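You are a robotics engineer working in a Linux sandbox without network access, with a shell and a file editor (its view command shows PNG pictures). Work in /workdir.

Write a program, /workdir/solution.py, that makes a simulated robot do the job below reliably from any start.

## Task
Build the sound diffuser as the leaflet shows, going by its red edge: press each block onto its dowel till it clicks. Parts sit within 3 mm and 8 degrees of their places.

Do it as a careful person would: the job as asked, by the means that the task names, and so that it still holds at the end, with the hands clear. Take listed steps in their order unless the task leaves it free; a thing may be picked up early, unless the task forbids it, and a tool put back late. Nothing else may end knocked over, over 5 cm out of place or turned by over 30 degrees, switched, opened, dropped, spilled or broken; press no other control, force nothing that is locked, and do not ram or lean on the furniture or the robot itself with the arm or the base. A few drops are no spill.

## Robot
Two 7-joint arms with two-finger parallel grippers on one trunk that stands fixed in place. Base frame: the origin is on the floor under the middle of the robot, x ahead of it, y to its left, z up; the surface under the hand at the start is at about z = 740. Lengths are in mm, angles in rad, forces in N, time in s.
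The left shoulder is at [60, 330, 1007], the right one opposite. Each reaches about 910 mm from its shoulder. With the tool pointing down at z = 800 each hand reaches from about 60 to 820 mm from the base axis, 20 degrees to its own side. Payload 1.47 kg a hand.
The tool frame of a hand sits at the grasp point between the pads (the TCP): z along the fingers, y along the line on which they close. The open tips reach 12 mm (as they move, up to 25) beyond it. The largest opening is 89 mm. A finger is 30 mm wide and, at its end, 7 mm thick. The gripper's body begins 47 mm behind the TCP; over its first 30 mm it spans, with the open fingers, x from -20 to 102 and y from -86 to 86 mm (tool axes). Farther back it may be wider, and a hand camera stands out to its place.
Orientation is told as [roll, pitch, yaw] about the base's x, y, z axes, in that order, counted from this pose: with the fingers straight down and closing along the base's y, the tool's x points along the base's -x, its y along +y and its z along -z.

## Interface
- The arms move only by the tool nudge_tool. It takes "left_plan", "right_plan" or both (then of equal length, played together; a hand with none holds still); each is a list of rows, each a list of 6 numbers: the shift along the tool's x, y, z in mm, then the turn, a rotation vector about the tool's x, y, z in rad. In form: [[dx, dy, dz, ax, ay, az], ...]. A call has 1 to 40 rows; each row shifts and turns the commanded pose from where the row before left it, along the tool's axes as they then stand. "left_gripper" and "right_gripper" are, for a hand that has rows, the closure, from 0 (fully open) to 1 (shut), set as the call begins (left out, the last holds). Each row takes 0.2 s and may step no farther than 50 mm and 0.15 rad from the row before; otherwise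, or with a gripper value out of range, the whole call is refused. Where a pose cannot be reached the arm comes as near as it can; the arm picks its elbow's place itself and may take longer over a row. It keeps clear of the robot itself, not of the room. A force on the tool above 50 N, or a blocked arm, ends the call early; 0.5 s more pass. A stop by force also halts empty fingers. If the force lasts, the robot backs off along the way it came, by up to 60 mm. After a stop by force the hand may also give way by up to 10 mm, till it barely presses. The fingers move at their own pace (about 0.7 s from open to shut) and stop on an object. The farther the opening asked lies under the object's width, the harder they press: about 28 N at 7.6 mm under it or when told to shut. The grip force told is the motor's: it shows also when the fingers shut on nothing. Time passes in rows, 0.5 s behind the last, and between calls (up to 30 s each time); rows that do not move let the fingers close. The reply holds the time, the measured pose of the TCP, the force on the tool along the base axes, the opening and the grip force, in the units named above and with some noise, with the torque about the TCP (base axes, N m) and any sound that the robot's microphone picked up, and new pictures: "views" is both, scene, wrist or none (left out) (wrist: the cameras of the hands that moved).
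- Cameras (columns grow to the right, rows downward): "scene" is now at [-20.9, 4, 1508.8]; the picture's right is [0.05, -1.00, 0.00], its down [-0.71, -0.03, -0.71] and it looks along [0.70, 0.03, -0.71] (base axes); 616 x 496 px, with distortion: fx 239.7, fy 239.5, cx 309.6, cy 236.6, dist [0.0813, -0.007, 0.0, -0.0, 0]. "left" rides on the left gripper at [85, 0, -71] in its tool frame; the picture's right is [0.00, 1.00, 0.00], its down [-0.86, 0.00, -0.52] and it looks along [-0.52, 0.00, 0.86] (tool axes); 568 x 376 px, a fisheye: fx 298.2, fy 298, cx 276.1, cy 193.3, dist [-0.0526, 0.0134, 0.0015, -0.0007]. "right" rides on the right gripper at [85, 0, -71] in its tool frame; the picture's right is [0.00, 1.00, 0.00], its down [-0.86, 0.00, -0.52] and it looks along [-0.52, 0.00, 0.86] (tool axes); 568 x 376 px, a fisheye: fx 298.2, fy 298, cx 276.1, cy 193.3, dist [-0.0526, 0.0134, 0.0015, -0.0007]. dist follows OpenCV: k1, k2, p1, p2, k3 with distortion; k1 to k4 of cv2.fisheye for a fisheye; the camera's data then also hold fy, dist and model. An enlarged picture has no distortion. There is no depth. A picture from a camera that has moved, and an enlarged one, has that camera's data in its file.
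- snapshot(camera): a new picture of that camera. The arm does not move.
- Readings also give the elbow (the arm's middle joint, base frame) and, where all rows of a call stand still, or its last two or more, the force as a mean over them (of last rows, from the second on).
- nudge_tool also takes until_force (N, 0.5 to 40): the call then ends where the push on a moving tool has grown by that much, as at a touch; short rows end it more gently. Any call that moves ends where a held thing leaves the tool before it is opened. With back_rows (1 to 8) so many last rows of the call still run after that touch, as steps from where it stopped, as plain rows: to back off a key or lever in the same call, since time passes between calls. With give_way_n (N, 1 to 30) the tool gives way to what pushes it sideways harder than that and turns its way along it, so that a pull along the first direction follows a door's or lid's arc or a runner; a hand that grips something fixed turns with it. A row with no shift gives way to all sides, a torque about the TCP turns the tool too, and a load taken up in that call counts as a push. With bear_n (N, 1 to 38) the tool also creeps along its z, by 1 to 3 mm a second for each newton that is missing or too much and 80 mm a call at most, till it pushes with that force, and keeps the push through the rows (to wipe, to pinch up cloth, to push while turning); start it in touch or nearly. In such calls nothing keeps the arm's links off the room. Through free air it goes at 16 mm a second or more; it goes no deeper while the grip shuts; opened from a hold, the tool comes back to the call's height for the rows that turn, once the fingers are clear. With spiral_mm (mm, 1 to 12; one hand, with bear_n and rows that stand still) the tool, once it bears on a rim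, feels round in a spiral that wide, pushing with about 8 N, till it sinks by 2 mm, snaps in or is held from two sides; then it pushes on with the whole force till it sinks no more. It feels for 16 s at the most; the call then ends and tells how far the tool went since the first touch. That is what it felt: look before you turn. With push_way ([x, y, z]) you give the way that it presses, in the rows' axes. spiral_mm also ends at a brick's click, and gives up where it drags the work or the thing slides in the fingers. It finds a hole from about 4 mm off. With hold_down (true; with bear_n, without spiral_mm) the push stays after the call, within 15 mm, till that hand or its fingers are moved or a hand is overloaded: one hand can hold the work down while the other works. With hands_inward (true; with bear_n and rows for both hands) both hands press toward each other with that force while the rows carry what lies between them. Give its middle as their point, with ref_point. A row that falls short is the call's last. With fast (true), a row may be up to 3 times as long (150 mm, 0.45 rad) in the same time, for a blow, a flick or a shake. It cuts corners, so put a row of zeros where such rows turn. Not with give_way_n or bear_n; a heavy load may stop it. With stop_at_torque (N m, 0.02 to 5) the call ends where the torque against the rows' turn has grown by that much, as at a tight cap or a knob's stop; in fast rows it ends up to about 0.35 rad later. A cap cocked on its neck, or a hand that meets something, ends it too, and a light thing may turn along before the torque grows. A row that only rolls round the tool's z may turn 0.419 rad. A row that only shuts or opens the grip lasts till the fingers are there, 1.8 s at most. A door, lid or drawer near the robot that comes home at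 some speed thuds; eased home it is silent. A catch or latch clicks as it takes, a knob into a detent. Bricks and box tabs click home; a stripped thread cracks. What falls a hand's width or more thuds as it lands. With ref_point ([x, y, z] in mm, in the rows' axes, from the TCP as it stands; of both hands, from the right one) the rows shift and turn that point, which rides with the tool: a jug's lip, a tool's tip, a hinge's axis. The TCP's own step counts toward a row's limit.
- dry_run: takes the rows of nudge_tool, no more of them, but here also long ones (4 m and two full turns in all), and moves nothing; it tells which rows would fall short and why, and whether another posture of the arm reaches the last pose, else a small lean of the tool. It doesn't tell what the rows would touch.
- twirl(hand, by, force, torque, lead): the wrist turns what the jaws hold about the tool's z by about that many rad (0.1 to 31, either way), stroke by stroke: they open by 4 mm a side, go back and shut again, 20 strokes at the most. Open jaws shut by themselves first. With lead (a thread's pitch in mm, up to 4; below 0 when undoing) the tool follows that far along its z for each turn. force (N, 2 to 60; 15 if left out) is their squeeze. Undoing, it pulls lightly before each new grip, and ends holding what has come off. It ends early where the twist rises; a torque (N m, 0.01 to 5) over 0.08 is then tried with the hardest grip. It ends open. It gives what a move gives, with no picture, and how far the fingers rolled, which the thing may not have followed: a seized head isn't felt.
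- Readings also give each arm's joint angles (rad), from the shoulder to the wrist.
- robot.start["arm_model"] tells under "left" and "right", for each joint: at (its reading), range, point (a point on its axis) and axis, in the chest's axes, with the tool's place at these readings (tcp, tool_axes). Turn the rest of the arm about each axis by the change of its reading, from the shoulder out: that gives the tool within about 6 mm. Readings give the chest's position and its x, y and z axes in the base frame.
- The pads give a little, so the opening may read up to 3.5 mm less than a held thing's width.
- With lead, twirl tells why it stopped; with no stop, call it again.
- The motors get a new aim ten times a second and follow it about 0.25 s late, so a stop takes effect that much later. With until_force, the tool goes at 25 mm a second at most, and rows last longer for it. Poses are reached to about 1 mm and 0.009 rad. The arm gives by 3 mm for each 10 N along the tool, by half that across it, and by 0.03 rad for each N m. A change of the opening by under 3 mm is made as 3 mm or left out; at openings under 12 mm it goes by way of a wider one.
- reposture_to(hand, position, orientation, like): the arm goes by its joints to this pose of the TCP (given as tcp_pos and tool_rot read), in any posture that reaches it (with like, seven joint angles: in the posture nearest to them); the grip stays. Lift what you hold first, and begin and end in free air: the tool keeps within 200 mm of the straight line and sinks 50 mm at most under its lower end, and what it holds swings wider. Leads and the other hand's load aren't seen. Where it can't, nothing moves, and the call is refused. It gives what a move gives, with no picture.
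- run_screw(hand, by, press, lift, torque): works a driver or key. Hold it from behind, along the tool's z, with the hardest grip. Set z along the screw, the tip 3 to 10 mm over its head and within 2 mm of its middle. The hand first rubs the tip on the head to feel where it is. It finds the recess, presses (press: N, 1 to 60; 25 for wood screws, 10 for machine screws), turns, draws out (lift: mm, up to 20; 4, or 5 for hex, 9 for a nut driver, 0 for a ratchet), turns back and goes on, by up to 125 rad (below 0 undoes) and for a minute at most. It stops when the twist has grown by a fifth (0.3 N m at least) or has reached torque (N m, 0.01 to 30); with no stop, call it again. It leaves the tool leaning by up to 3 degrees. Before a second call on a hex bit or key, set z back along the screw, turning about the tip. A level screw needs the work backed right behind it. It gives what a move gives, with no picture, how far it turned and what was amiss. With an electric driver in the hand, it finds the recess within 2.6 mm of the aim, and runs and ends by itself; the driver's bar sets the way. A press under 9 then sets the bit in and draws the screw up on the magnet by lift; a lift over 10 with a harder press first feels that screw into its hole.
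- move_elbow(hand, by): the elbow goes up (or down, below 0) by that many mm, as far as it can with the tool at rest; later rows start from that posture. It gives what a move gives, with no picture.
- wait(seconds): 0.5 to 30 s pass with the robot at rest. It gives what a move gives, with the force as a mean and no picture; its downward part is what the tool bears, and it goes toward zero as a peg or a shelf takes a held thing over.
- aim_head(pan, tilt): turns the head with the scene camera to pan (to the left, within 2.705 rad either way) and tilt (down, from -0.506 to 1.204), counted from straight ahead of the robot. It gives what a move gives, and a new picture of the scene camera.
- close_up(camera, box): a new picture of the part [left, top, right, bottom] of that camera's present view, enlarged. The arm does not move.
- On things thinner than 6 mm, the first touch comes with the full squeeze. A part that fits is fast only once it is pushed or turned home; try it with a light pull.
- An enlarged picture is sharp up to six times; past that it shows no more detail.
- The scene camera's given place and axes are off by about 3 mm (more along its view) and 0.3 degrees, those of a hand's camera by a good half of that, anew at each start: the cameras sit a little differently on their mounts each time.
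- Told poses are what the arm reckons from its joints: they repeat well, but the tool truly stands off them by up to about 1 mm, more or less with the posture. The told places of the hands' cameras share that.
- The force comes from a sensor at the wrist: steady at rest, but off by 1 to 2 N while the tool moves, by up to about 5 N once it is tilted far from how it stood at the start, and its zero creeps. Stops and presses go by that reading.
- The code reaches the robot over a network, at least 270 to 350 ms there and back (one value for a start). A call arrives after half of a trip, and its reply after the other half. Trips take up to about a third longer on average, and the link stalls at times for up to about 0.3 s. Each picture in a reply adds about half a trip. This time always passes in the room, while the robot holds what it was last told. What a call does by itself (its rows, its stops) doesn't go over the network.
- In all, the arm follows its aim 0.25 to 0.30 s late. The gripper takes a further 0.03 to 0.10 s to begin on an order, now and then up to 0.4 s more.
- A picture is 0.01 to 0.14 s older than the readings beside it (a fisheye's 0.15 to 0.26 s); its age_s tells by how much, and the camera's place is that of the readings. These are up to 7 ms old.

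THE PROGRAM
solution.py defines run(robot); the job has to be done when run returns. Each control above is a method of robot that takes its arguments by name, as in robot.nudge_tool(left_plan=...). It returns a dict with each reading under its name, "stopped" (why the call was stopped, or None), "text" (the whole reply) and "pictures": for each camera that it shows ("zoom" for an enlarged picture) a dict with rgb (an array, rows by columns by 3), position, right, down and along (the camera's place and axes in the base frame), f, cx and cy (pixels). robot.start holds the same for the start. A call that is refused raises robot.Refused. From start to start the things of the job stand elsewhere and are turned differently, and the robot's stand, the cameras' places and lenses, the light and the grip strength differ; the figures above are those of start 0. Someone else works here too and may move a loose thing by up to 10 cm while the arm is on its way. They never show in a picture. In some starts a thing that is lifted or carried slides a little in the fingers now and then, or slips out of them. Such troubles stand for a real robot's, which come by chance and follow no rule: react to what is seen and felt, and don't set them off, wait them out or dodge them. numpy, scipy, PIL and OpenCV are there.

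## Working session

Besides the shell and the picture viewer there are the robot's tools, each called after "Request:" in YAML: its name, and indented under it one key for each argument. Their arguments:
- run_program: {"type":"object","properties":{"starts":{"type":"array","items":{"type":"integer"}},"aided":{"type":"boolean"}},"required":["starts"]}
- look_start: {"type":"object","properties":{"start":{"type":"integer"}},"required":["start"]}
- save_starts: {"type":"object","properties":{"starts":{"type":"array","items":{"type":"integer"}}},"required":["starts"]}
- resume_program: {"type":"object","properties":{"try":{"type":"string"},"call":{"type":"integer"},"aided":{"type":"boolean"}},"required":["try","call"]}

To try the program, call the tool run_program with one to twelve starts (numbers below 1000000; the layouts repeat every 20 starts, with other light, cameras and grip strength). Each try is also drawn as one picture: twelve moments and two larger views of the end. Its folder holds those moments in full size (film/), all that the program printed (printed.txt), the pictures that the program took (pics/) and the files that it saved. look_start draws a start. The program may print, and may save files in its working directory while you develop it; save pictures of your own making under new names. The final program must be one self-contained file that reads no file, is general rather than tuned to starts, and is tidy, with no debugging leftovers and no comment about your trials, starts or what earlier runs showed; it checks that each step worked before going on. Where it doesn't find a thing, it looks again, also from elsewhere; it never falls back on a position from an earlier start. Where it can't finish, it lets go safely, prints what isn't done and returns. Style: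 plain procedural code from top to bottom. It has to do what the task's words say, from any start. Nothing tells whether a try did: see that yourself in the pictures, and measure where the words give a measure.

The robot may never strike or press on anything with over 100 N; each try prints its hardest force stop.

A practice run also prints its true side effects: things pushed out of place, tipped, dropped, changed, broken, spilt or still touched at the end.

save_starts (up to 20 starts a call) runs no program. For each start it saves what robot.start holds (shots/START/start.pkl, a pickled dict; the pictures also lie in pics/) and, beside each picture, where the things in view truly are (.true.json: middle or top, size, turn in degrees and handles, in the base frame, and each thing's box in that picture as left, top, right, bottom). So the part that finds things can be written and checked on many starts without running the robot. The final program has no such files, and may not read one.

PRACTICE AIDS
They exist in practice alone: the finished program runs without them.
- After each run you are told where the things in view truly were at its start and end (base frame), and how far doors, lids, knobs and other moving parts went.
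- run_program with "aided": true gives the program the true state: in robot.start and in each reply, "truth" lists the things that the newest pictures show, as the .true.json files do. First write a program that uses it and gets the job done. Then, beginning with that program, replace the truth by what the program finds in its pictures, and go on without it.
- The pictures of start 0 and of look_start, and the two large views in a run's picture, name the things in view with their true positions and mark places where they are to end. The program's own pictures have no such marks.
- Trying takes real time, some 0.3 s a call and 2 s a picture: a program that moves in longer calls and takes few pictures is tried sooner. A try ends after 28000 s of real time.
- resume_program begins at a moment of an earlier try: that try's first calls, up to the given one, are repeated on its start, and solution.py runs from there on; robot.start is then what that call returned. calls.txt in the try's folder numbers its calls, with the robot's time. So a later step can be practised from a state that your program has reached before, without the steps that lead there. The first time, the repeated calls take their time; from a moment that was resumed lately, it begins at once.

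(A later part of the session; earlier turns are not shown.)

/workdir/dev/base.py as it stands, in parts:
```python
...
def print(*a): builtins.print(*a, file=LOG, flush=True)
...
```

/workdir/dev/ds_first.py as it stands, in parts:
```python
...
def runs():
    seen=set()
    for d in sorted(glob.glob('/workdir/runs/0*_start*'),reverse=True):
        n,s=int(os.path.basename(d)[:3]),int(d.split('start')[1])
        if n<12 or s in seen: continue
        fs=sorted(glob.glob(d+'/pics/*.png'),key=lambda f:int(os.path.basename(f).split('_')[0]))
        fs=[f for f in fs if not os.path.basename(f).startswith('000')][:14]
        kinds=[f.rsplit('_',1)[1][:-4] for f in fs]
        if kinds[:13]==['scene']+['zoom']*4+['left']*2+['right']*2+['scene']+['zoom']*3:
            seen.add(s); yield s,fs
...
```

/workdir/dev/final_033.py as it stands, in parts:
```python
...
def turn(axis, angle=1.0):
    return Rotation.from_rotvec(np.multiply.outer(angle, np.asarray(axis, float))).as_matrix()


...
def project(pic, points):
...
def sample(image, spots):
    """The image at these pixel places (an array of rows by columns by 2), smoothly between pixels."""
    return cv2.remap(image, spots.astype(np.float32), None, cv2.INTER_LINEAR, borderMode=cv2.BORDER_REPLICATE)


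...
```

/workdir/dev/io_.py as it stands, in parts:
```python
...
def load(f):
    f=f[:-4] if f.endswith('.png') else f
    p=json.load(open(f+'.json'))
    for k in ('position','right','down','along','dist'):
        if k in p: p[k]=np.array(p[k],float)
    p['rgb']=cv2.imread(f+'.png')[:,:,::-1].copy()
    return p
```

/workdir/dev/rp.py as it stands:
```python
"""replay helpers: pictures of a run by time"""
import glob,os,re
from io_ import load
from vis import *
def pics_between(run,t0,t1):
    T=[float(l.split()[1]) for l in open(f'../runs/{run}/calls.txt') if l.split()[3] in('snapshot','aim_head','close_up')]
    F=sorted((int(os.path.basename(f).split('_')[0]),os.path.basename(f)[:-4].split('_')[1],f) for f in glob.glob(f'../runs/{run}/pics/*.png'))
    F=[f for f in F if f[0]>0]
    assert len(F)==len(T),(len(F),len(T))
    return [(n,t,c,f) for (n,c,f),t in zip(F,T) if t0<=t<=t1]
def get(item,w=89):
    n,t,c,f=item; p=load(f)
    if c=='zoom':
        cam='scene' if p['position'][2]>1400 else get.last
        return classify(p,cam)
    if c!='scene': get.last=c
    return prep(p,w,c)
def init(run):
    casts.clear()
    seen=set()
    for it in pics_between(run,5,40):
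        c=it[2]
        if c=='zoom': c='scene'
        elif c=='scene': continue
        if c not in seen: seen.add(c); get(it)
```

```bash
cd /workdir/runs/035_start135; sed -n 100,330p calls.txt | awk '{printf "%s:%s:%s  ", $1,$2,substr($4,1,5); if (NR%10==0) print ""}'; echo; cd /workdir; grep -n "dbg" dev/parts/*.py | cut -c1-200 | head -50
```

```text
100:217.7:repos  101:220.2:repos  102:220.6:snaps  103:223.2:repos  104:223.6:snaps  105:226.7:repos  106:228.8:repos  107:230.9:repos  108:231.3:snaps  109:233.4:repos  
110:235.3:repos  111:237.2:repos  112:237.6:snaps  113:240.3:repos  114:242.7:repos  115:243.1:snaps  116:244.9:repos  117:246.7:repos  118:248.1:aim_h  119:248.7:close  
120:249.3:close  121:249.9:close  122:277.6:repos  123:279.4:repos  124:280.8:nudge  125:281.2:snaps  126:281.8:close  127:285.5:nudge  128:287.1:nudge  129:288.6:nudge  
130:289.0:snaps  131:291.3:repos  132:291.7:snaps  133:293.0:nudge  134:296.3:nudge  135:298.1:nudge  136:298.4:snaps  137:300.0:nudge  138:301.5:nudge  139:303.0:nudge  
140:304.1:nudge  141:308.2:nudge  142:309.6:nudge  143:312.0:repos  144:314.0:repos  145:316.8:repos  146:319.6:repos  147:321.0:nudge  148:321.4:snaps  149:322.0:close  
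150:325.7:nudge  151:327.7:nudge  152:329.4:nudge  153:329.8:snaps  154:331.9:repos  155:334.1:repos  156:336.1:repos  157:338.1:repos  158:338.4:snaps  159:339.8:nudge  
160:342.9:nudge  161:344.7:nudge  162:345.1:snaps  163:347.1:nudge  164:348.5:nudge  165:350.0:nudge  166:351.1:nudge  167:355.6:nudge  168:357.0:nudge  169:361.0:repos  
170:363.3:nudge  171:363.6:snaps  172:364.3:close  173:368.0:nudge  174:370.1:nudge  175:371.8:nudge  176:372.2:snaps  177:374.4:repos  178:377.1:repos  179:377.5:snaps  
180:379.6:nudge  181:382.6:nudge  182:383.9:nudge  183:385.4:nudge  184:389.6:repos  185:392.1:repos  186:394.3:nudge  187:394.7:snaps  188:400.8:nudge  189:402.4:nudge  
190:404.5:nudge  191:404.8:snaps  192:407.1:repos  193:409.6:repos  194:411.4:repos  195:411.8:snaps  196:413.9:nudge  197:417.0:nudge  198:418.3:nudge  199:419.9:nudge  
200:422.0:repos  201:423.7:repos  202:425.0:nudge  203:425.3:snaps  204:426.0:close  205:429.7:nudge  206:431.2:nudge  207:432.7:nudge  208:433.1:snaps  209:436.1:repos  
210:438.0:repos  211:438.4:snaps  212:439.8:nudge  213:443.2:nudge  214:445.4:nudge  215:445.8:snaps  216:447.9:nudge  217:450.0:nudge  218:451.5:nudge  219:452.8:nudge  
220:457.2:nudge  221:458.7:nudge  222:462.8:repos  223:464.8:repos  224:466.8:repos  225:467.2:snaps  226:469.4:repos  227:471.4:repos  228:473.3:repos  229:474.7:repos  
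230:475.1:snaps  231:477.9:repos  232:479.6:nudge  233:480.0:snaps  234:483.7:nudge  235:485.8:nudge  236:487.4:nudge  237:487.8:snaps  238:490.9:repos  239:491.2:snaps  
240:492.6:nudge  241:495.6:nudge  242:496.9:nudge  243:498.6:nudge  244:503.9:repos  245:504.3:snaps  246:504.9:close  247:509.9:repos  248:511.9:repos  249:513.3:repos  
250:514.6:nudge  251:515.0:snaps  252:518.7:nudge  253:520.7:nudge  254:522.4:nudge  255:522.8:snaps  256:525.3:repos  257:527.4:repos  258:529.5:repos  259:531.6:repos  
260:531.9:snaps  261:533.3:nudge  262:536.3:nudge  263:537.6:nudge  264:539.1:nudge  265:542.1:repos  266:544.0:repos  267:546.0:repos  268:548.1:repos  269:549.4:nudge  
270:549.8:snaps  271:550.4:close  272:554.1:nudge  273:556.1:nudge  274:557.7:nudge  275:558.1:snaps  276:560.4:repos  277:560.8:snaps  278:562.2:nudge  279:565.7:nudge  
280:567.6:nudge  281:568.0:snaps  282:569.5:nudge  283:570.9:nudge  284:572.8:nudge  285:574.0:nudge  286:578.3:nudge  287:579.7:nudge  288:582.8:repos  289:585.0:repos  
290:586.9:repos  291:588.1:repos  292:588.5:snaps  293:589.9:repos  294:591.8:repos  295:593.7:repos  296:595.8:repos  297:596.2:snaps  298:599.1:repos  299:600.6:nudge  
300:601.0:snaps  301:604.8:nudge  302:606.4:nudge  303:607.9:nudge  304:608.3:snaps  305:610.5:repos  306:612.5:repos  307:614.4:repos  308:616.3:repos  309:616.7:snaps  
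310:618.0:nudge  311:621.0:nudge  312:622.3:nudge  313:623.9:nudge  314:628.4:repos  315:630.5:repos  316:630.9:snaps  317:631.5:close  318:635.9:repos  319:637.9:repos  
320:639.2:nudge  321:639.6:snaps  322:643.4:nudge  323:645.4:nudge  324:647.1:nudge  325:647.5:snaps  326:650.6:repos  327:652.6:repos  328:654.6:repos  329:656.6:repos  
330:657.0:snaps  
dev/parts/a_head.py:13:import pickle, time  # dbg
dev/parts/a_head.py:14:LOG = open("log.txt", "w") if __name__ != "sol" else None  # dbg
dev/parts/a_head.py:15:np.set_printoptions(suppress=True)  # dbg
dev/parts/a_head.py:16:def note(*a): print("%.0f" % now.get("time", 0), *[np.round(x, 3 if np.abs(x).max() < 0.3 else 2 if np.abs(x).max() < 2 else 1) if isinstance(x, (np.ndarray, float)) and np.size
dev/parts/c_find.py:38:TRACE = []  # dbg
dev/parts/c_find.py:67:        TRACE.append((p, R, share, mat_round(pics, p, R), merit))  # dbg
dev/parts/c_find.py:321:    cv2.imwrite("hole_%04d_%d_%03d.png" % (now.get("time", 0), block["kind"], 100 * max(mark[radius < 4].max() - np.median(mark[radius > 7]), 0)), sample(pic["rgb"], spots)[:, 
dev/parts/d_plan.py:240:                best["info"] = "tilt %.0f lean %.0f skew %.1f span %.0f room %.1f open %.0f" % (np.degrees(np.arccos(-R[i, 2, 2].clip(-1, 1))), np.degrees(lean[i]), skew, span,
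dev/parts/e_move.py:22:    extra = [l[:150] for l in reply["text"].split("\n") if not l.startswith(("left", "right", "time", "chest", "head", "scene", "zoom", "taken", "stopped"))]  # dbg
dev/parts/e_move.py:23:    extra = [l for l in extra if "times; it has" not in l and l != "heard: snap"]  # dbg
dev/parts/e_move.py:24:    if extra or reply.get("stopped") and "as much as was asked" not in reply["stopped"]: note("     reply:", reply.get("stopped"), extra)  # dbg
dev/parts/e_move.py:64:        note("   PUSH RAN OUT", float(lag))  # dbg
dev/parts/e_move.py:96:            note("   refused", np.array(now[hand + "_joint angles"]), posture)  # dbg
dev/parts/e_move.py:104:    if np.abs(q - now[hand + "_joint angles"]).max() > 0.4: note("   posture differs", q, np.array(now[hand + "_joint angles"]))  # dbg
dev/parts/e_move.py:160:                note("   travel", hand, goal["above"], "stops", len(stops), "room", float(wanted - less), "peak %.0f" % p[:, 2].max())  # dbg
dev/parts/f_look.py:99:    if len(blocks): pickle.dump((dict(world), [b for b in blocks if b["cell"]], [{k: v for k, v in x.items() if k not in ("smooth", "plain")} for x in tiles + views]), open("sv_
dev/parts/f_look.py:100:    t0 = time.process_time()  # dbg
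dev/parts/f_look.py:106:    note("survey", panel[0], shift, "cpu %.0f" % (time.process_time() - t0), len(blocks), " ".join("%d:%d,%d,%d%s" % (b["kind"], *b["p"], "" if b["flat"] else "*") for b in blo
dev/parts/f_look.py:127:            if other is block: note("   refresh", p - other["p"], float(share), float(own), float(bare))  # dbg
dev/parts/f_look.py:144:    rough = hole_mark(pic, block, end, others)  # dbg
dev/parts/f_look.py:146:    note("   hole", block["kind"], "up" if abs(R[2, 2]) > .7 else "side", rough, mark)  # dbg
dev/parts/f_look.py:191:    pickle.dump((arm["grip"], arm["block"]["kind"], (p, R), seated), open("grip_%04d.pkl" % now["time"], "wb")) if best[2] < 0.8 else None  # dbg
dev/parts/f_look.py:197:    note("   grip" if (best[2] > 0.75 or hemmed_in) and np.abs(arm["grip"][0] - gp).max() < 8 else "   grip ODD", arm["grip"][0] - gp, turn_vector(arm["grip"][1] @ gR.T)[1:2], 
dev/parts/g_task.py:32:        note("   width", now[hand + "_gripper_width"])  # dbg
dev/parts/g_task.py:56:    note("   set down", rest - place["p"])  # dbg
dev/parts/g_task.py:73:            note("   top" if clicked() else "   top NO CLICK", force, measured(hand)[0] + tips - top, np.array(now[hand + "_ft_force"]), sounds)  # dbg
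dev/parts/g_task.py:97:    note("   lowered to", float(soles_height(hand, foot)), [int(t) for t, _ in rims], measured(hand)[0] - home, np.array(now[hand + "_ft_force"]))  # dbg
dev/parts/g_task.py:106:        note("   panel", p - world["panel"][0], turn_vector(R @ world["panel"][1].T)[2:], float(share))  # dbg
dev/parts/g_task.py:116:                note("   pushed", float(soles_height(hand, foot)), (held_box(hand)[0] - foot)[:2], np.array(now[hand + "_ft_force"]), sounds)  # dbg
dev/parts/g_task.py:120:            note("   FELT", float(soles_height(hand, foot)), (held_box(hand)[0] - foot)[:2], np.array(now[hand + "_ft_force"]), sounds)  # dbg
dev/parts/g_task.py:125:        note("   NOT ON", float(soles_height(hand, foot)))  # dbg
dev/parts/g_task.py:148:SABOTAGE = 0.0  # dbg
dev/parts/g_task.py:149:def drop(robot, hand): p, R = arms[hand]["aim"]; note("DROP"); glide(robot, hand, [(p + np.r_[np.random.uniform(-30, 30, 2), 15], R @ turn(EYE[1], np.random.uniform(-.25, .25))
dev/parts/g_task.py:157:            if place["cell"] and np.random.rand() < SABOTAGE and not arm["block"].get("flat") is False: drop(robot, hand)  # dbg
dev/parts/g_task.py:163:        if aim == "dowel": note("   NOT SQUARE" if not arm["square"] else "   NO DOWEL PLAN")  # dbg
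dev/parts/g_task.py:246:    t0 = time.process_time()  # dbg
dev/parts/g_task.py:249:    note("MOVE", block["kind"], block["p"].round().astype(int), block["R"][:, 2].round(1), "known" * bool(block["known"]), move["aim"], "aside" * move["aside"], move["hand"], f
dev/parts/g_task.py:295:                note("TROUBLE", trouble)  # dbg
dev/parts/g_task.py:317:    note("figure", world["figure"].tolist(), world["leaflet"][0], casts)  # dbg
```

```bash
cd /workdir
cat > dev/drv_probe.py <<'E'
def run(robot):
    print("heard", robot.start.get("heard"))
    seen = {}
    for r in (robot.start, robot.aim_head(pan=0.0, tilt=0.8), robot.snapshot(camera="left"), robot.snapshot(camera="right")):
        for t in r.get("truth", []):
            seen[(t["name"], *t["centre"])] = t
    panel = [t for t in seen.values() if "panel" in t["name"]]
    print("panel", [(t["centre"], t["yaw"], t["tilt"]) for t in panel])
    for t in seen.values():
        if "block" in t["name"] and t["foot_top_z"][0] > 765:
            print(t["name"][:5], t["centre"], t["foot_top_z"], t["tilt"])
E
cp dev/drv_probe.py solution.py
```

```text
(no output)
```

Request:
resume_program:
  try: "035_start135"
  call: 225
  aided: true

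```text
start 135: the program ran to its end; ended at 470 s after 3 calls; force stops 0; side effects: none; picture: runs/036_start135/film.png
truly, at the start (base frame, mm): diffuser backing panel middle [613.0, -67.0, 765.0], turned -92.0 degrees; tall diffuser block middle [759.0, 110.0, 804.0], turned -90.0 degrees; tall diffuser block middle [754.0, -153.0, 771.0], turned -148.0 degrees; tall diffuser block middle [797.0, 215.0, 771.0], turned -70.0 degrees; tall diffuser block middle [759.0, -282.0, 804.0], turned -90.0 degrees; high diffuser block middle [684.0, 110.0, 792.0], turned -90.0 degrees; high diffuser block middle [684.0, -210.0, 792.0], turned -90.0 degrees; high diffuser block middle [699.0, 186.0, 771.0], turned -144.0 degrees; high diffuser block middle [684.0, -282.0, 792.0], turned -90.0 degrees; low diffuser block middle [737.0, -371.0, 771.0], turned -31.0 degrees; low diffuser block middle [686.0, 294.0, 771.0], turned -136.0 degrees; low diffuser block middle [624.0, 116.0, 771.0], turned 178.0 degrees; low diffuser block middle [564.0, -226.0, 771.0], turned -96.0 degrees; short diffuser block middle [621.0, 174.0, 767.0], turned 111.0 degrees; short diffuser block middle [596.0, -291.0, 767.0], turned 50.0 degrees; short diffuser block middle [557.0, 272.0, 767.0], turned 10.0 degrees
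truly, at the end (base frame, mm): diffuser backing panel middle [614.0, -67.0, 765.0], turned -92.0 degrees; tall diffuser block middle [759.0, 110.0, 804.0], turned -90.0 degrees; tall diffuser block middle [754.0, -153.0, 771.0], turned -147.0 degrees; tall diffuser block middle [797.0, 215.0, 771.0], turned -71.0 degrees; tall diffuser block middle [759.0, -282.0, 804.0], turned -90.0 degrees; high diffuser block middle [412.0, 330.0, 780.0], turned -90.0 degrees; high diffuser block middle [684.0, -210.0, 792.0], turned -90.0 degrees; high diffuser block middle [413.0, -331.0, 759.0], turned 120.0 degrees; high diffuser block middle [684.0, -282.0, 792.0], turned -90.0 degrees; low diffuser block middle [737.0, -371.0, 771.0], turned -32.0 degrees; low diffuser block middle [686.0, 294.0, 771.0], turned -136.0 degrees; low diffuser block middle [624.0, 116.0, 771.0], turned 178.0 degrees; low diffuser block middle [564.0, -226.0, 771.0], turned -96.0 degrees; short diffuser block middle [583.0, -66.0, 785.0], turned 178.0 degrees; short diffuser block middle [624.0, -29.0, 785.0], turned 178.0 degrees; short diffuser block middle [621.0, -106.0, 785.0], turned 88.0 degrees
heard None
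panel [([614.0, -67.0, 765.0], -92.0, 0)]
short [583.0, -66.0, 785.0] [770.0, 800.0] 0
short [624.0, -29.0, 785.0] [770.0, 800.0] 0
short [621.0, -106.0, 785.0] [770.0, 800.0] 0
```

Request:
resume_program:
  try: "035_start135"
  call: 864
  aided: true

```text
start 135: the program ran to its end; ended at 1684 s after 3 calls; force stops 0; side effects: none; picture: runs/037_start135/film.png
truly, at the start (base frame, mm): diffuser backing panel middle [613.0, -67.0, 765.0], turned -92.0 degrees; tall diffuser block middle [759.0, 110.0, 804.0], turned -90.0 degrees; tall diffuser block middle [754.0, -153.0, 771.0], turned -148.0 degrees; tall diffuser block middle [797.0, 215.0, 771.0], turned -70.0 degrees; tall diffuser block middle [759.0, -282.0, 804.0], turned -90.0 degrees; high diffuser block middle [684.0, 110.0, 792.0], turned -90.0 degrees; high diffuser block middle [684.0, -210.0, 792.0], turned -90.0 degrees; high diffuser block middle [699.0, 186.0, 771.0], turned -144.0 degrees; high diffuser block middle [684.0, -282.0, 792.0], turned -90.0 degrees; low diffuser block middle [737.0, -371.0, 771.0], turned -31.0 degrees; low diffuser block middle [686.0, 294.0, 771.0], turned -136.0 degrees; low diffuser block middle [624.0, 116.0, 771.0], turned 178.0 degrees; low diffuser block middle [564.0, -226.0, 771.0], turned -96.0 degrees; short diffuser block middle [621.0, 174.0, 767.0], turned 111.0 degrees; short diffuser block middle [596.0, -291.0, 767.0], turned 50.0 degrees; short diffuser block middle [557.0, 272.0, 767.0], turned 10.0 degrees
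truly, at the end (base frame, mm): diffuser backing panel middle [616.0, -55.0, 765.0], turned -89.0 degrees; tall diffuser block middle [621.0, -71.0, 853.0], turned -90.0 degrees; tall diffuser block middle [465.0, 22.0, 759.0], turned -79.0 degrees; tall diffuser block middle [447.0, -51.0, 759.0], turned -42.0 degrees; tall diffuser block middle [657.0, -5.0, 868.0], turned -89.0 degrees; high diffuser block middle [662.0, 24.0, 810.0], turned -89.0 degrees; high diffuser block middle [628.0, -219.0, 771.0], turned 83.0 degrees; high diffuser block middle [366.0, 7.0, 759.0], turned -178.0 degrees; high diffuser block middle [391.0, 84.0, 759.0], turned 70.0 degrees; low diffuser block middle [320.0, 72.0, 759.0], turned -67.0 degrees; low diffuser block middle [623.0, 24.0, 798.0], turned -89.0 degrees; low diffuser block middle [663.0, -54.0, 798.0], turned -180.0 degrees; low diffuser block middle [368.0, -38.0, 767.0], turned 21.0 degrees; short diffuser block middle [585.0, -55.0, 785.0], turned -179.0 degrees; short diffuser block middle [623.0, -15.0, 785.0], turned -179.0 degrees; short diffuser block middle [625.0, -93.0, 785.0], turned 91.0 degrees
heard None
panel [([616.0, -55.0, 765.0], -89.0, 0)]
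tall  [621.0, -71.0, 853.0] [800.0, 905.0] 0
tall  [657.0, -5.0, 868.0] [815.0, 921.0] 39
high  [662.0, 24.0, 810.0] [770.0, 850.0] 0
low d [623.0, 24.0, 798.0] [770.0, 825.0] 0
low d [663.0, -54.0, 798.0] [770.0, 825.0] 0
short [585.0, -55.0, 785.0] [770.0, 800.0] 0
short [623.0, -15.0, 785.0] [770.0, 800.0] 0
short [625.0, -93.0, 785.0] [770.0, 800.0] 0
```

```bash
cd /workdir; cp dev/final_033.py solution.py; cd runs/035_start135; python - <<'E'
import json,cv2,numpy as np
for n in ["142_zoom","143_zoom","144_zoom","855_zoom","856_zoom","857_zoom","891_zoom","892_zoom","893_zoom"]:
    d=json.load(open(f"pics/{n}.json")); im=cv2.imread(f"pics/{n}.png"); print(n,im.shape,{k:d[k] for k in ("f","cx","cy")})
for f in ["film.png","film/11_1650s.png"]: print(f,cv2.imread(f).shape)
E
cat /workdir/dev/io_.py; cat /workdir/dev/crop.py
```

```text
142_zoom (500, 616, 3) {'f': 900.3, 'cx': 527.0, 'cy': 217.3}
143_zoom (500, 616, 3) {'f': 898.9, 'cx': 31.9, 'cy': 217.3}
144_zoom (500, 616, 3) {'f': 494.2, 'cx': 308.9, 'cy': 103.5}
855_zoom (500, 616, 3) {'f': 900.3, 'cx': 527.0, 'cy': 217.3}
856_zoom (500, 616, 3) {'f': 898.9, 'cx': 31.9, 'cy': 217.3}
857_zoom (500, 616, 3) {'f': 494.2, 'cx': 308.9, 'cy': 103.5}
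891_zoom (500, 616, 3) {'f': 900.3, 'cx': 527.0, 'cy': 217.3}
892_zoom (500, 616, 3) {'f': 898.9, 'cx': 31.9, 'cy': 217.3}
893_zoom (500, 616, 3) {'f': 494.2, 'cx': 308.9, 'cy': 103.5}
film.png (1000, 1280, 3)
film/11_1650s.png (400, 640, 3)
import json,cv2,numpy as np
def load(f):
    f=f[:-4] if f.endswith('.png') else f
    p=json.load(open(f+'.json'))
    for k in ('position','right','down','along','dist'):
        if k in p: p[k]=np.array(p[k],float)
    p['rgb']=cv2.imread(f+'.png')[:,:,::-1].copy()
    return p
"""crop.py run t0 t1 x y z : crops of all pictures round a point"""
from rp import *
import sys
run,t0,t1=sys.argv[1],float(sys.argv[2]),float(sys.argv[3]); c=np.array(sys.argv[4:7],float); ims=[]; init(run)
for i in pics_between(run,t0,t1):
    if i[2]=='scene': continue
    p=get(i,56); u,v=np.rint(project(p,c)).astype(int); h,w=p['colours'].shape
    if 0<=u<w and 0<=v<h:
        im=np.pad(np.stack([p['rgb'][:,:,::-1],PAL[p['colours']]]),((0,0),(70,70),(70,70),(0,0)))[:,v:v+140,u:u+140]
        ims.append(np.vstack(im))
save(ims,8)
```

```bash
cd /workdir/dev; cat > t_135.py <<'E'
import sys,glob,os,cv2,numpy as np
sys.path.insert(0,'.')
from io_ import load
import final_033 as S
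run='../runs/035_start135'; c=np.array([582,-66,785.])
ims=[]
for f in sorted(glob.glob(run+'/pics/*.png')):
    n=os.path.basename(f)[:-4]
    if int(n[:3])<160: continue
    p=load(f)
    if 'position' not in p: continue
    s=p['position']-c
    d=np.linalg.norm(s)
    front=-s[0]/d
    u,v=S.project(p,c); h,w=p['rgb'].shape[:2]
    if front>0.25 and 10<u<w-10 and 10<v<h-10 and (c-p['position'])@p['along']>0:
        print(n,round(front,2),round(p['f']/d,2))
        # rectified view of the plane of the front faces
        ys,zs=np.meshgrid(np.arange(45,-45,-0.33),np.arange(830,750,-0.33))
        P=np.stack([np.full(ys.shape,563.),ys-66,zs],-1)
        im=S.sample(p['rgb'],S.project(p,P))[:,:,::-1].copy()
        cv2.putText(im,n,(3,14),0,0.5,(0,0,255),1); ims.append(im)
while len(ims)%5: ims.append(ims[0]*0)
cv2.imwrite('m.png',np.vstack([np.hstack(ims[i:i+5]) for i in range(0,len(ims),5)]))
E
python t_135.py
```

```text
226_left 0.41 0.83
286_left 0.96 0.93
290_left 0.96 0.94
296_left 0.7 1.15
355_left 0.96 0.85
369_left 0.57 1.23
379_left 0.79 1.16
384_left 0.79 1.15
433_right 0.96 0.85
440_right 0.76 1.14
444_right 0.76 1.14
456_right 0.47 1.46
462_right 0.47 1.46
524_right 0.47 1.45
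529_right 0.47 1.46
581_right 0.32 0.77
585_right 0.31 0.77
620_right 0.43 1.34
625_right 0.43 1.35
776_right 0.73 1.28
854_scene 0.64 0.31
855_zoom 0.64 0.95
856_zoom 0.64 0.95
857_zoom 0.64 0.52
880_right 0.59 0.89
890_scene 0.64 0.31
891_zoom 0.64 0.95
892_zoom 0.64 0.95
893_zoom 0.64 0.52
897_right 0.49 1.08
902_right 0.49 1.09
```

View /workdir/dev/m.png

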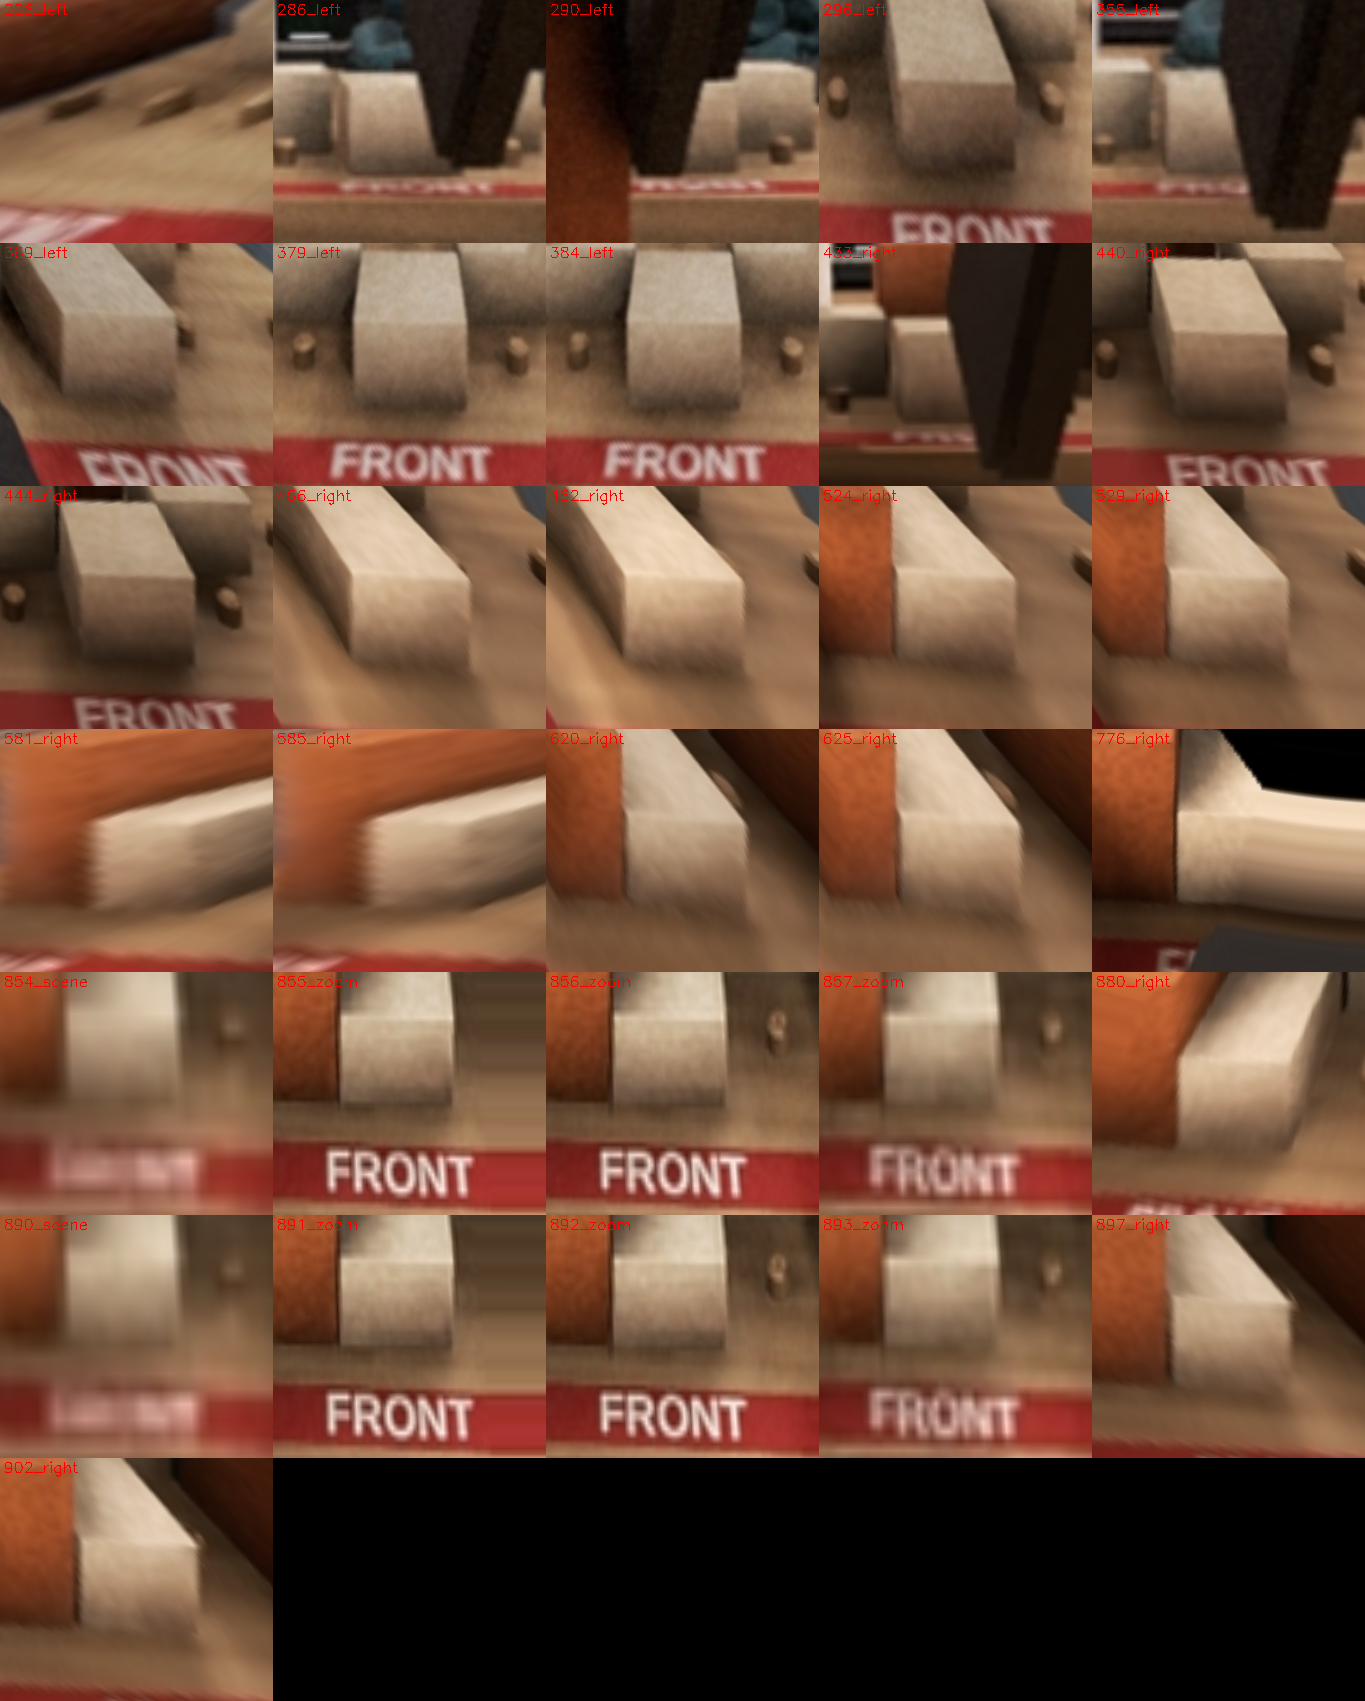

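```bash
cd /workdir/runs/035_start135; sed -n 775,864p calls.txt | awk '{printf "%s:%s:%s  ", $1,$2,substr($4,1,5); if (NR%10==0) print ""}'; python - <<'E'
import cv2,numpy as np
ims=[cv2.imread(f"pics/{n}.png") for n in ("843_left","845_left","850_right","880_right","902_right","905_right","909_right")]
ims=[cv2.resize(i,(568,376)) for i in ims]+[np.zeros((376,568,3),np.uint8)]*2
cv2.imwrite("/workdir/dev/m.png",np.vstack([np.hstack(ims[i:i+3]) for i in (0,3,6)]))
E
```

```text
775:1479.9:nudge  776:1482.4:repos  777:1484.2:repos  778:1485.8:repos  779:1487.1:nudge  780:1487.5:snaps  781:1488.1:close  782:1491.8:nudge  783:1493.3:nudge  784:1494.8:nudge  
785:1496.3:nudge  786:1497.9:nudge  787:1500.3:repos  788:1500.7:snaps  789:1503.3:repos  790:1503.7:snaps  791:1505.8:repos  792:1507.7:repos  793:1509.5:repos  794:1511.3:repos  
795:1511.7:snaps  796:1513.7:repos  797:1514.1:snaps  798:1517.2:repos  799:1518.6:aim_h  800:1519.2:close  801:1519.7:close  802:1520.3:close  803:1528.3:repos  804:1530.1:repos  
805:1530.5:snaps  806:1532.4:repos  807:1532.8:snaps  808:1535.7:repos  809:1536.1:snaps  810:1538.2:repos  811:1538.6:snaps  812:1541.3:repos  813:1543.2:repos  814:1543.6:snaps  
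815:1545.5:repos  816:1547.1:repos  817:1549.8:repos  818:1551.5:repos  819:1551.9:snaps  820:1554.4:repos  821:1554.8:snaps  822:1557.2:repos  823:1559.3:repos  824:1561.4:repos  
825:1561.8:snaps  826:1563.9:repos  827:1565.8:repos  828:1567.7:repos  829:1568.1:snaps  830:1570.8:repos  831:1573.3:repos  832:1573.7:snaps  833:1576.3:repos  834:1578.1:repos  
835:1579.5:aim_h  836:1580.0:close  837:1580.6:close  838:1581.2:close  839:1604.7:repos  840:1606.7:repos  841:1609.0:nudge  842:1609.4:snaps  843:1610.0:close  844:1613.7:nudge  
845:1615.7:nudge  846:1617.3:nudge  847:1617.7:snaps  848:1620.0:repos  849:1621.2:repos  850:1621.6:snaps  851:1623.0:nudge  852:1628.6:nudge  853:1630.6:nudge  854:1631.0:snaps  
855:1633.2:nudge  856:1634.5:nudge  857:1636.0:nudge  858:1637.2:nudge  859:1640.9:nudge  860:1642.2:nudge  861:1643.8:nudge  862:1645.3:nudge  863:1647.1:repos  864:1649.7:repos  
```

View /workdir/runs/035_start135/film.png

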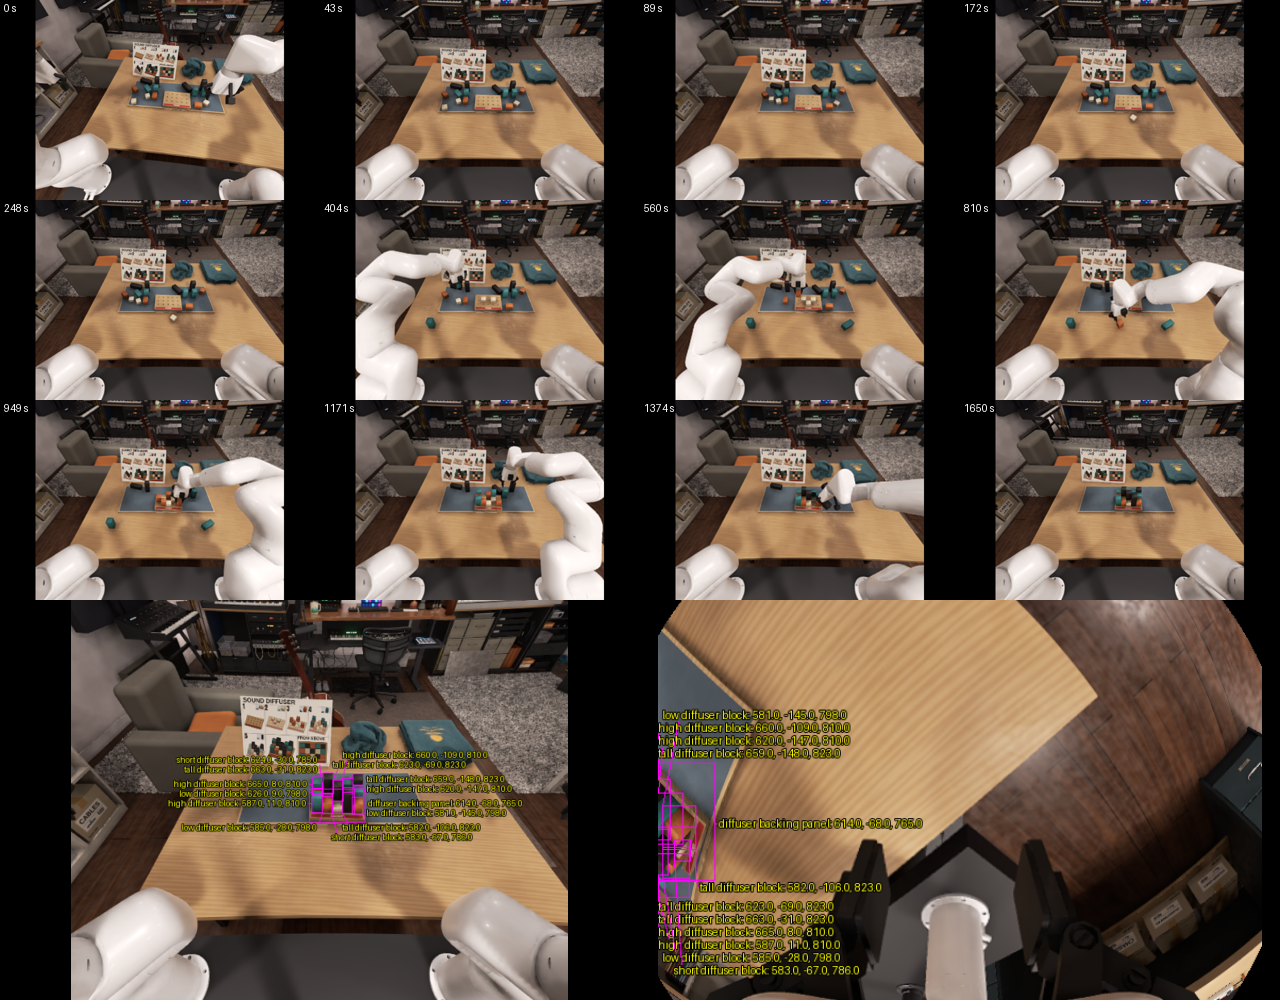

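```bash
cd /workdir/dev; cat > t_135b.py <<'E'
import sys,glob,os,cv2,numpy as np
sys.path.insert(0,'.')
from io_ import load
import final_033 as S
run='../runs/035_start135'
R=S.turn(S.UP,np.radians(-92)); p0=np.array([614,-68,770.])
ims=[]
for n in ["620_right","625_right","855_zoom","856_zoom","891_zoom","892_zoom","897_right","902_right"]:
    p=load(f"{run}/pics/{n}.png")
    us,zs=np.meshgrid(np.arange(-62,30,0.15),np.arange(40,-8,-0.15))
    P=p0+np.stack([us,np.full(us.shape,8.5-39-19),zs],-1)@R.T
    im=cv2.remap(p['rgb'],S.project(p,P).astype(np.float32),None,cv2.INTER_CUBIC)[:,:,::-1].copy()
    cv2.putText(im,n,(3,14),0,0.5,(0,255,0),1); ims.append(im)
    g=np.log(im.astype(np.float32).sum(-1)+10)
    out=[]
    for lo,hi in ((-50,-26),(-13,13)):
        col=(us[0]>lo)&(us[0]<hi); prof=cv2.GaussianBlur(im[:,col].astype(np.float32).mean(1)[:,None,:],(0,0),3)[:,0]
        sl=np.linalg.norm(np.gradient(prof,axis=0),axis=1); z=zs[:,0]
        for a,b in ((-5,5),(25,35)):
            m=(z>a)&(z<b); out.append(z[m][sl[m].argmax()])
    print(n,"orange foot %.2f  cream foot %.2f  cream top-30 %.2f"%(out[0],out[2],out[3]-30))
cv2.imwrite('m.png',np.vstack([np.hstack(ims[i:i+2]) for i in range(0,len(ims),2)]))
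E
python t_135b.py; grep -l "pop" ../runs/*/log.txt 2>/dev/null; grep -h "pop" ../runs/*/log.txt | cut -c1-220 | head; ls ../runs/*/log.txt | wc -l
```

```text
620_right orange foot -2.30  cream foot 4.00  cream top-30 -3.05
625_right orange foot -2.60  cream foot 4.60  cream top-30 -3.50
855_zoom orange foot 0.70  cream foot -2.15  cream top-30 -0.80
856_zoom orange foot 0.85  cream foot -1.85  cream top-30 -1.10
891_zoom orange foot 0.70  cream foot -2.15  cream top-30 -0.80
892_zoom orange foot 0.85  cream foot -2.00  cream top-30 -1.25
897_right orange foot -0.50  cream foot 0.25  cream top-30 -1.40
902_right orange foot -0.50  cream foot 0.70  cream top-30 -1.10
../runs/012_start29/log.txt
../runs/014_start4/log.txt
../runs/020_start36/log.txt
1030      reply: None ['heard: pop']
3298      reply: None ['the right tool went since the first touch: [0.4, 1.2, -0.8]', 'heard: pop']
3298    FELT 26.5 [-9.3  1.9] [-3.5 -2.2  9.9] ['pop']
3314    FELT 52.6 [-0.8 -4.5] [0.  0.3 1.3] ['pop']
3331    FELT 49.9 [ 0.3 -5.2] [0.8 1.8 7.1] ['pop']
3348    FELT 49.8 [-1.  -5.4] [1.4 1.2 6.3] ['pop']
1108      reply: stopped in row 2 (left hand): it sank and bears again, or is held from two sides; the commanded pose is now the measured one ['the left tool went since the first touch: [-8.4, 1.0, 0.4]', 'heard: pop']
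1108    FELT 1.0 [-6.6  0.2] [0.2 0.1 3. ] ['pop']
1110    pushed 0.8 [-5.2  0. ] [ 0.6 -0.3  3.1] ['pop']
1119    top 26 [ 1.2 -0.4  2.3] [-0.6  0.2  2.8] ['pop', 'snap']
83
```

```bash
cd /workdir/runs; grep -ho "heard: [^']*" */log.txt | sort | uniq -c | sort -rn | head; echo; grep -h " top " */log.txt | grep -o "\['.*'\]\|\[\]$" | sort | uniq -c | sort -rn | head; echo; grep -n -B9 -A6 "heard: pop" 020_start36/log.txt | cut -c1-190; echo; grep -n -B7 -A2 "heard: pop" 014_start4/log.txt | cut -c1-190; echo; grep -n -B6 -A2 "heard: pop" 012_start29/log.txt | cut -c1-190; echo; grep -c FELT 02[0-9]_*/log.txt | grep -v ":0" | tr '\n' ' '
```

```text
     25 heard: thud
     14 heard: snap
      3 heard: pop

    644 ['snap']
      6 []
      1 ['pop', 'snap']

318-1070    travel left [398.7   0.7 909.1] stops 1 room 31.5
319-1075    refresh [ 0.9 -0.9 -2.7] 1.0 0.77 0.08
320-1075    hole 3 up -0.0007817204 -0.0010816159
321-1083    grip [-1.75 -0.19  1.74] [-0.008] 0.98 38.1
322-1083    travel left [613.   80.  999.8] stops 2 room 13.9
323-1088    grip [-0.07  0.07  0.59] [0.007] 1.0 38.1
324-1088    panel [ 0.56  0.15 -1.82] [-0.] 0.89
325-1095    lowered to 6.3 [30, 30, 55, 30] [-0.4 -0.3  6.3] [-0.6 -0.1  1.2]
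326-1097    pushed 5.3 [ 0.15 -0.62] [-0.1 -0.1  0. ] []
327:1108      reply: stopped in row 2 (left hand): it sank and bears again, or is held from two sides; the commanded pose is now the measured one ['the left tool went since the first touch: 
328-1108    FELT 1.0 [-6.6  0.2] [0.2 0.1 3. ] ['pop']
329-1110    pushed 0.8 [-5.2  0. ] [ 0.6 -0.3  3.1] ['pop']
330-1110    grip [ 0.8  -0.39 -0.53] [0.023] 0.97 38.1
331-1119    top 26 [ 1.2 -0.4  2.3] [-0.6  0.2  2.8] ['pop', 'snap']
332-1120 MOVE 3 [ 746 -114  771] [-0.2  1.   0. ]  lay  right 2.6 tilt 20 lean 0 end 0 room 6.8 open 56 None cpu 0.5
333-1120    travel left [ 330.  600. 1050.] stops 1 room 39.7

946-3244    grip [ 0.26  0.33 -1.47] [-0.019] 0.86 38.0 23.7
947-3244    panel [-1.1 -0.1 -3.4] [-0.009] 0.63
948-3249    lowered to 80.8 [55, 80, 0, 30] [-0.7  0.2 80.8] [-0.1  0.4 -0.2]
949-3263      reply: stopped in row 2 (right hand): it sank and bears again, or is held from two sides; the commanded pose is now the measured one ['the right tool went since the first touch
950-3263    FELT 28.7 [-4.9  3. ] [0.6 0.4 0.2] []
951-3281      reply: None ['the right tool went since the first touch: [-4.1, -1.8, -1.5]']
952-3281    FELT 27.3 [-8.3  1.2] [3.  3.4 5.1] []
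953:3298      reply: None ['the right tool went since the first touch: [0.4, 1.2, -0.8]', 'heard: pop']
954-3298    FELT 26.5 [-9.3  1.9] [-3.5 -2.2  9.9] ['pop']
955-3298    grip ODD [ 2.  -0.3 -2.4] [0.013] 0.76 38.0 23.6

329-1005    hole 3 up -0.047 -0.006
330-1013    grip [-2.4  0.3  4.2] [-0.011] 1.1 38.1 26.7
331-1013    travel left [ 614.2 -125.4  977.5] stops 1 room 13.0
332-1016    grip [-0.9  -0.38  1.13] [0.005] 1.1 38.1 26.4
333-1016    panel [-1.6  0.  -4.7] [0.003] 0.87
334-1023    lowered to 5.9 [55, 30, 30, 0] [-0.5 -0.   5.9] [-0.1  0.8  2.8]
335:1030      reply: None ['heard: pop']
336-1030 TROUBLE the left hand was stopped: None
337-1032    travel left [441.6   0.1 914.7] stops 2 room -4.6

020_start18/log.txt:2 020_start35/log.txt:5 020_start36/log.txt:4 020_start40/log.txt:4 020_start42/log.txt:2 020_start46/log.txt:9 020_start49/log.txt:6 020_start52/log.txt:4 020_start59/log.txt:4 020_start64/log.txt:1 021_start60/log.txt:2 025_start63/log.txt:3 025_start67/log.txt:3 025_start71/log.txt:3 026_start62/log.txt:6 026_start65/log.txt:94 026_start68/log.txt:3 028_start69/log.txt:11 028_start70/log.txt:4 028_start73/log.txt:6 028_start74/log.txt:5 028_start75/log.txt:6 028_start76/log.txt:4 028_start77/log.txt:3 028_start84/log.txt:4 028_start85/log.txt:4 028_start87/log.txt:5 
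```

```bash
cd /workdir/runs; python - <<'E'
import glob,re
# calls between the look above the dowel and the look after the light push: 3 is routine, more means feeling round
for d in sorted(glob.glob("03[345]_start*")):
    rows=[l.split() for l in open(d+"/calls.txt")]
    s="".join({"nudge_tool":"n","snapshot":"S","reposture_to":"r","close_up":"z","aim_head":"h"}.get(r[3],"?") for r in rows)
    odd=[(m.start()+1,m.group()) for m in re.finditer(r"(?<=r)Sn{4,}S?n*",s) if not re.fullmatch(r"Snnnn",m.group())]
    print(d,len(re.findall(r"rSnnnSn{6}",s)),[(a,b) for a,b in odd if len(b)>5])
E
```

```text
033_start111 10 [(65, 'SnnnnnSnnnnnn'), (115, 'SnnnnnSnnnnnn'), (372, 'Snnnnnnnn'), (427, 'SnnnnnSnnnnnn'), (657, 'Snnnnnnnnnn')]
033_start131 8 [(110, 'SnnnnnSnnnnnn'), (227, 'SnnnnnSnnnnnn'), (307, 'Snnnnnnnn'), (467, 'Snnnnnnnn'), (574, 'Snnnnnnnn'), (757, 'Snnnnnnnnnnnn')]
034_start120 7 [(65, 'SnnnnnSnnnnnn'), (88, 'SnnnnnSnnnnnn'), (137, 'Snnnnnnnnnn'), (287, 'SnnnnnSnnnnnn'), (358, 'Snnnnnnnnnn'), (423, 'Snnnnnnnnn'), (494, 'Snnnnnnnnnn'), (741, 'Snnnnnnnnn')]
034_start121 10 [(210, 'SnnnnnSnnnnnn'), (506, 'Snnnnnnnn'), (579, 'SnnnnnSnnnnnn'), (744, 'Snnnnnnnn'), (857, 'Snnnnnnnnnnnn')]
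034_start122 5 [(64, 'Snnnnnnnn'), (154, 'SnnnnnSnnnnnn'), (203, 'SnnnnnSnnnnnn'), (258, 'Snnnnnnnn'), (368, 'SnnnnnSnnnnnn'), (421, 'Snnnnnnnn'), (561, 'Snnnnnnnn'), (660, 'Snnnnnnnn'), (722, 'SnnnnSnnnnnnnn')]
034_start123 11 [(105, 'SnnnnnSnnnnnn'), (226, 'SnnnnnSnnnnnn'), (269, 'SnnnnnSnnnnnn'), (382, 'SnnnnnSnnnnnn')]
034_start124 10 [(407, 'Snnnnnnnnnn'), (600, 'Snnnnnnnnnn'), (646, 'Snnnnnnnn'), (711, 'Snnnnnnnn'), (789, 'Snnnnnnnnnnnn')]
034_start125 13 [(136, 'SnnnnnSnnnnnn'), (185, 'SnnnnnSnnnnnn')]
034_start126 10 [(63, 'SnnnnnSnnnnnn'), (171, 'SnnnnnSnnnnnn'), (362, 'SnnnnnSnnnnnn'), (386, 'Snnnnnnnnnn')]
034_start127 10 [(136, 'Snnnnnnnnnn'), (205, 'Snnnnnnnn'), (314, 'SnnnnnSnnnnnn'), (360, 'Snnnnnnnn'), (695, 'Snnnnnnnn')]
034_start128 12 [(79, 'SnnnnnSnnnnnn'), (165, 'SnnnnnSnnnnnn'), (239, 'Snnnnnnnnnn')]
035_start129 9 [(41, 'SnnnnnSnnnnnn'), (66, 'SnnnnnSnnnnnn'), (199, 'Snnnnnnnnnn'), (361, 'Snnnnnnnn'), (383, 'Snnnnnnnnn'), (527, 'SnnnnnSnnnnnn')]
035_start130 8 [(97, 'SnnnnnSnnnnnn'), (223, 'Snnnnnnnnnn'), (468, 'Snnnnnnnnnn'), (619, 'Snnnnnnnn')]
035_start132 11 [(42, 'SnnnnnSnnnnnn'), (267, 'SnnnnnSnnnnnn'), (395, 'Snnnnnnnnn'), (657, 'Snnnnnnnn')]
035_start133 13 [(575, 'SnnnnSnnnnnn'), (717, 'Snnnnnnnnnn')]
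035_start134 10 [(64, 'SnnnnnSnnnnnn'), (91, 'SnnnnnSnnnnnn'), (421, 'SnnnnnSnnnnnn'), (508, 'Snnnnnnnnnn'), (558, 'SnnnnSnnnnnn')]
035_start135 9 [(348, 'SnnnnnSnnnnnn'), (485, 'SnnnnnSnnnnnn'), (601, 'SnnnnSnnnnnn'), (650, 'Snnnnnnnn')]
035_start136 10 [(56, 'SnnnnnSnnnnnn'), (164, 'SnnnnnSnnnnnn'), (414, 'Snnnnnnnn'), (552, 'Snnnnnnnn'), (721, 'Snnnnnnnn')]
035_start137 12 [(129, 'SnnnnnSnnnnnn'), (289, 'SnnnnnSnnnnnn'), (364, 'Snnnnnnnn')]
035_start138 11 [(395, 'SnnnnnSnnnnnn'), (445, 'Snnnnnnnn'), (491, 'Snnnnnnnnnn'), (567, 'SnnnnSnnnnnn')]
035_start139 9 [(84, 'SnnnnnSnnnnnn'), (347, 'Snnnnnnnnnn'), (409, 'Snnnnnnnnnn'), (482, 'Snnnnnnnn'), (800, 'Snnnnnnnn')]
```

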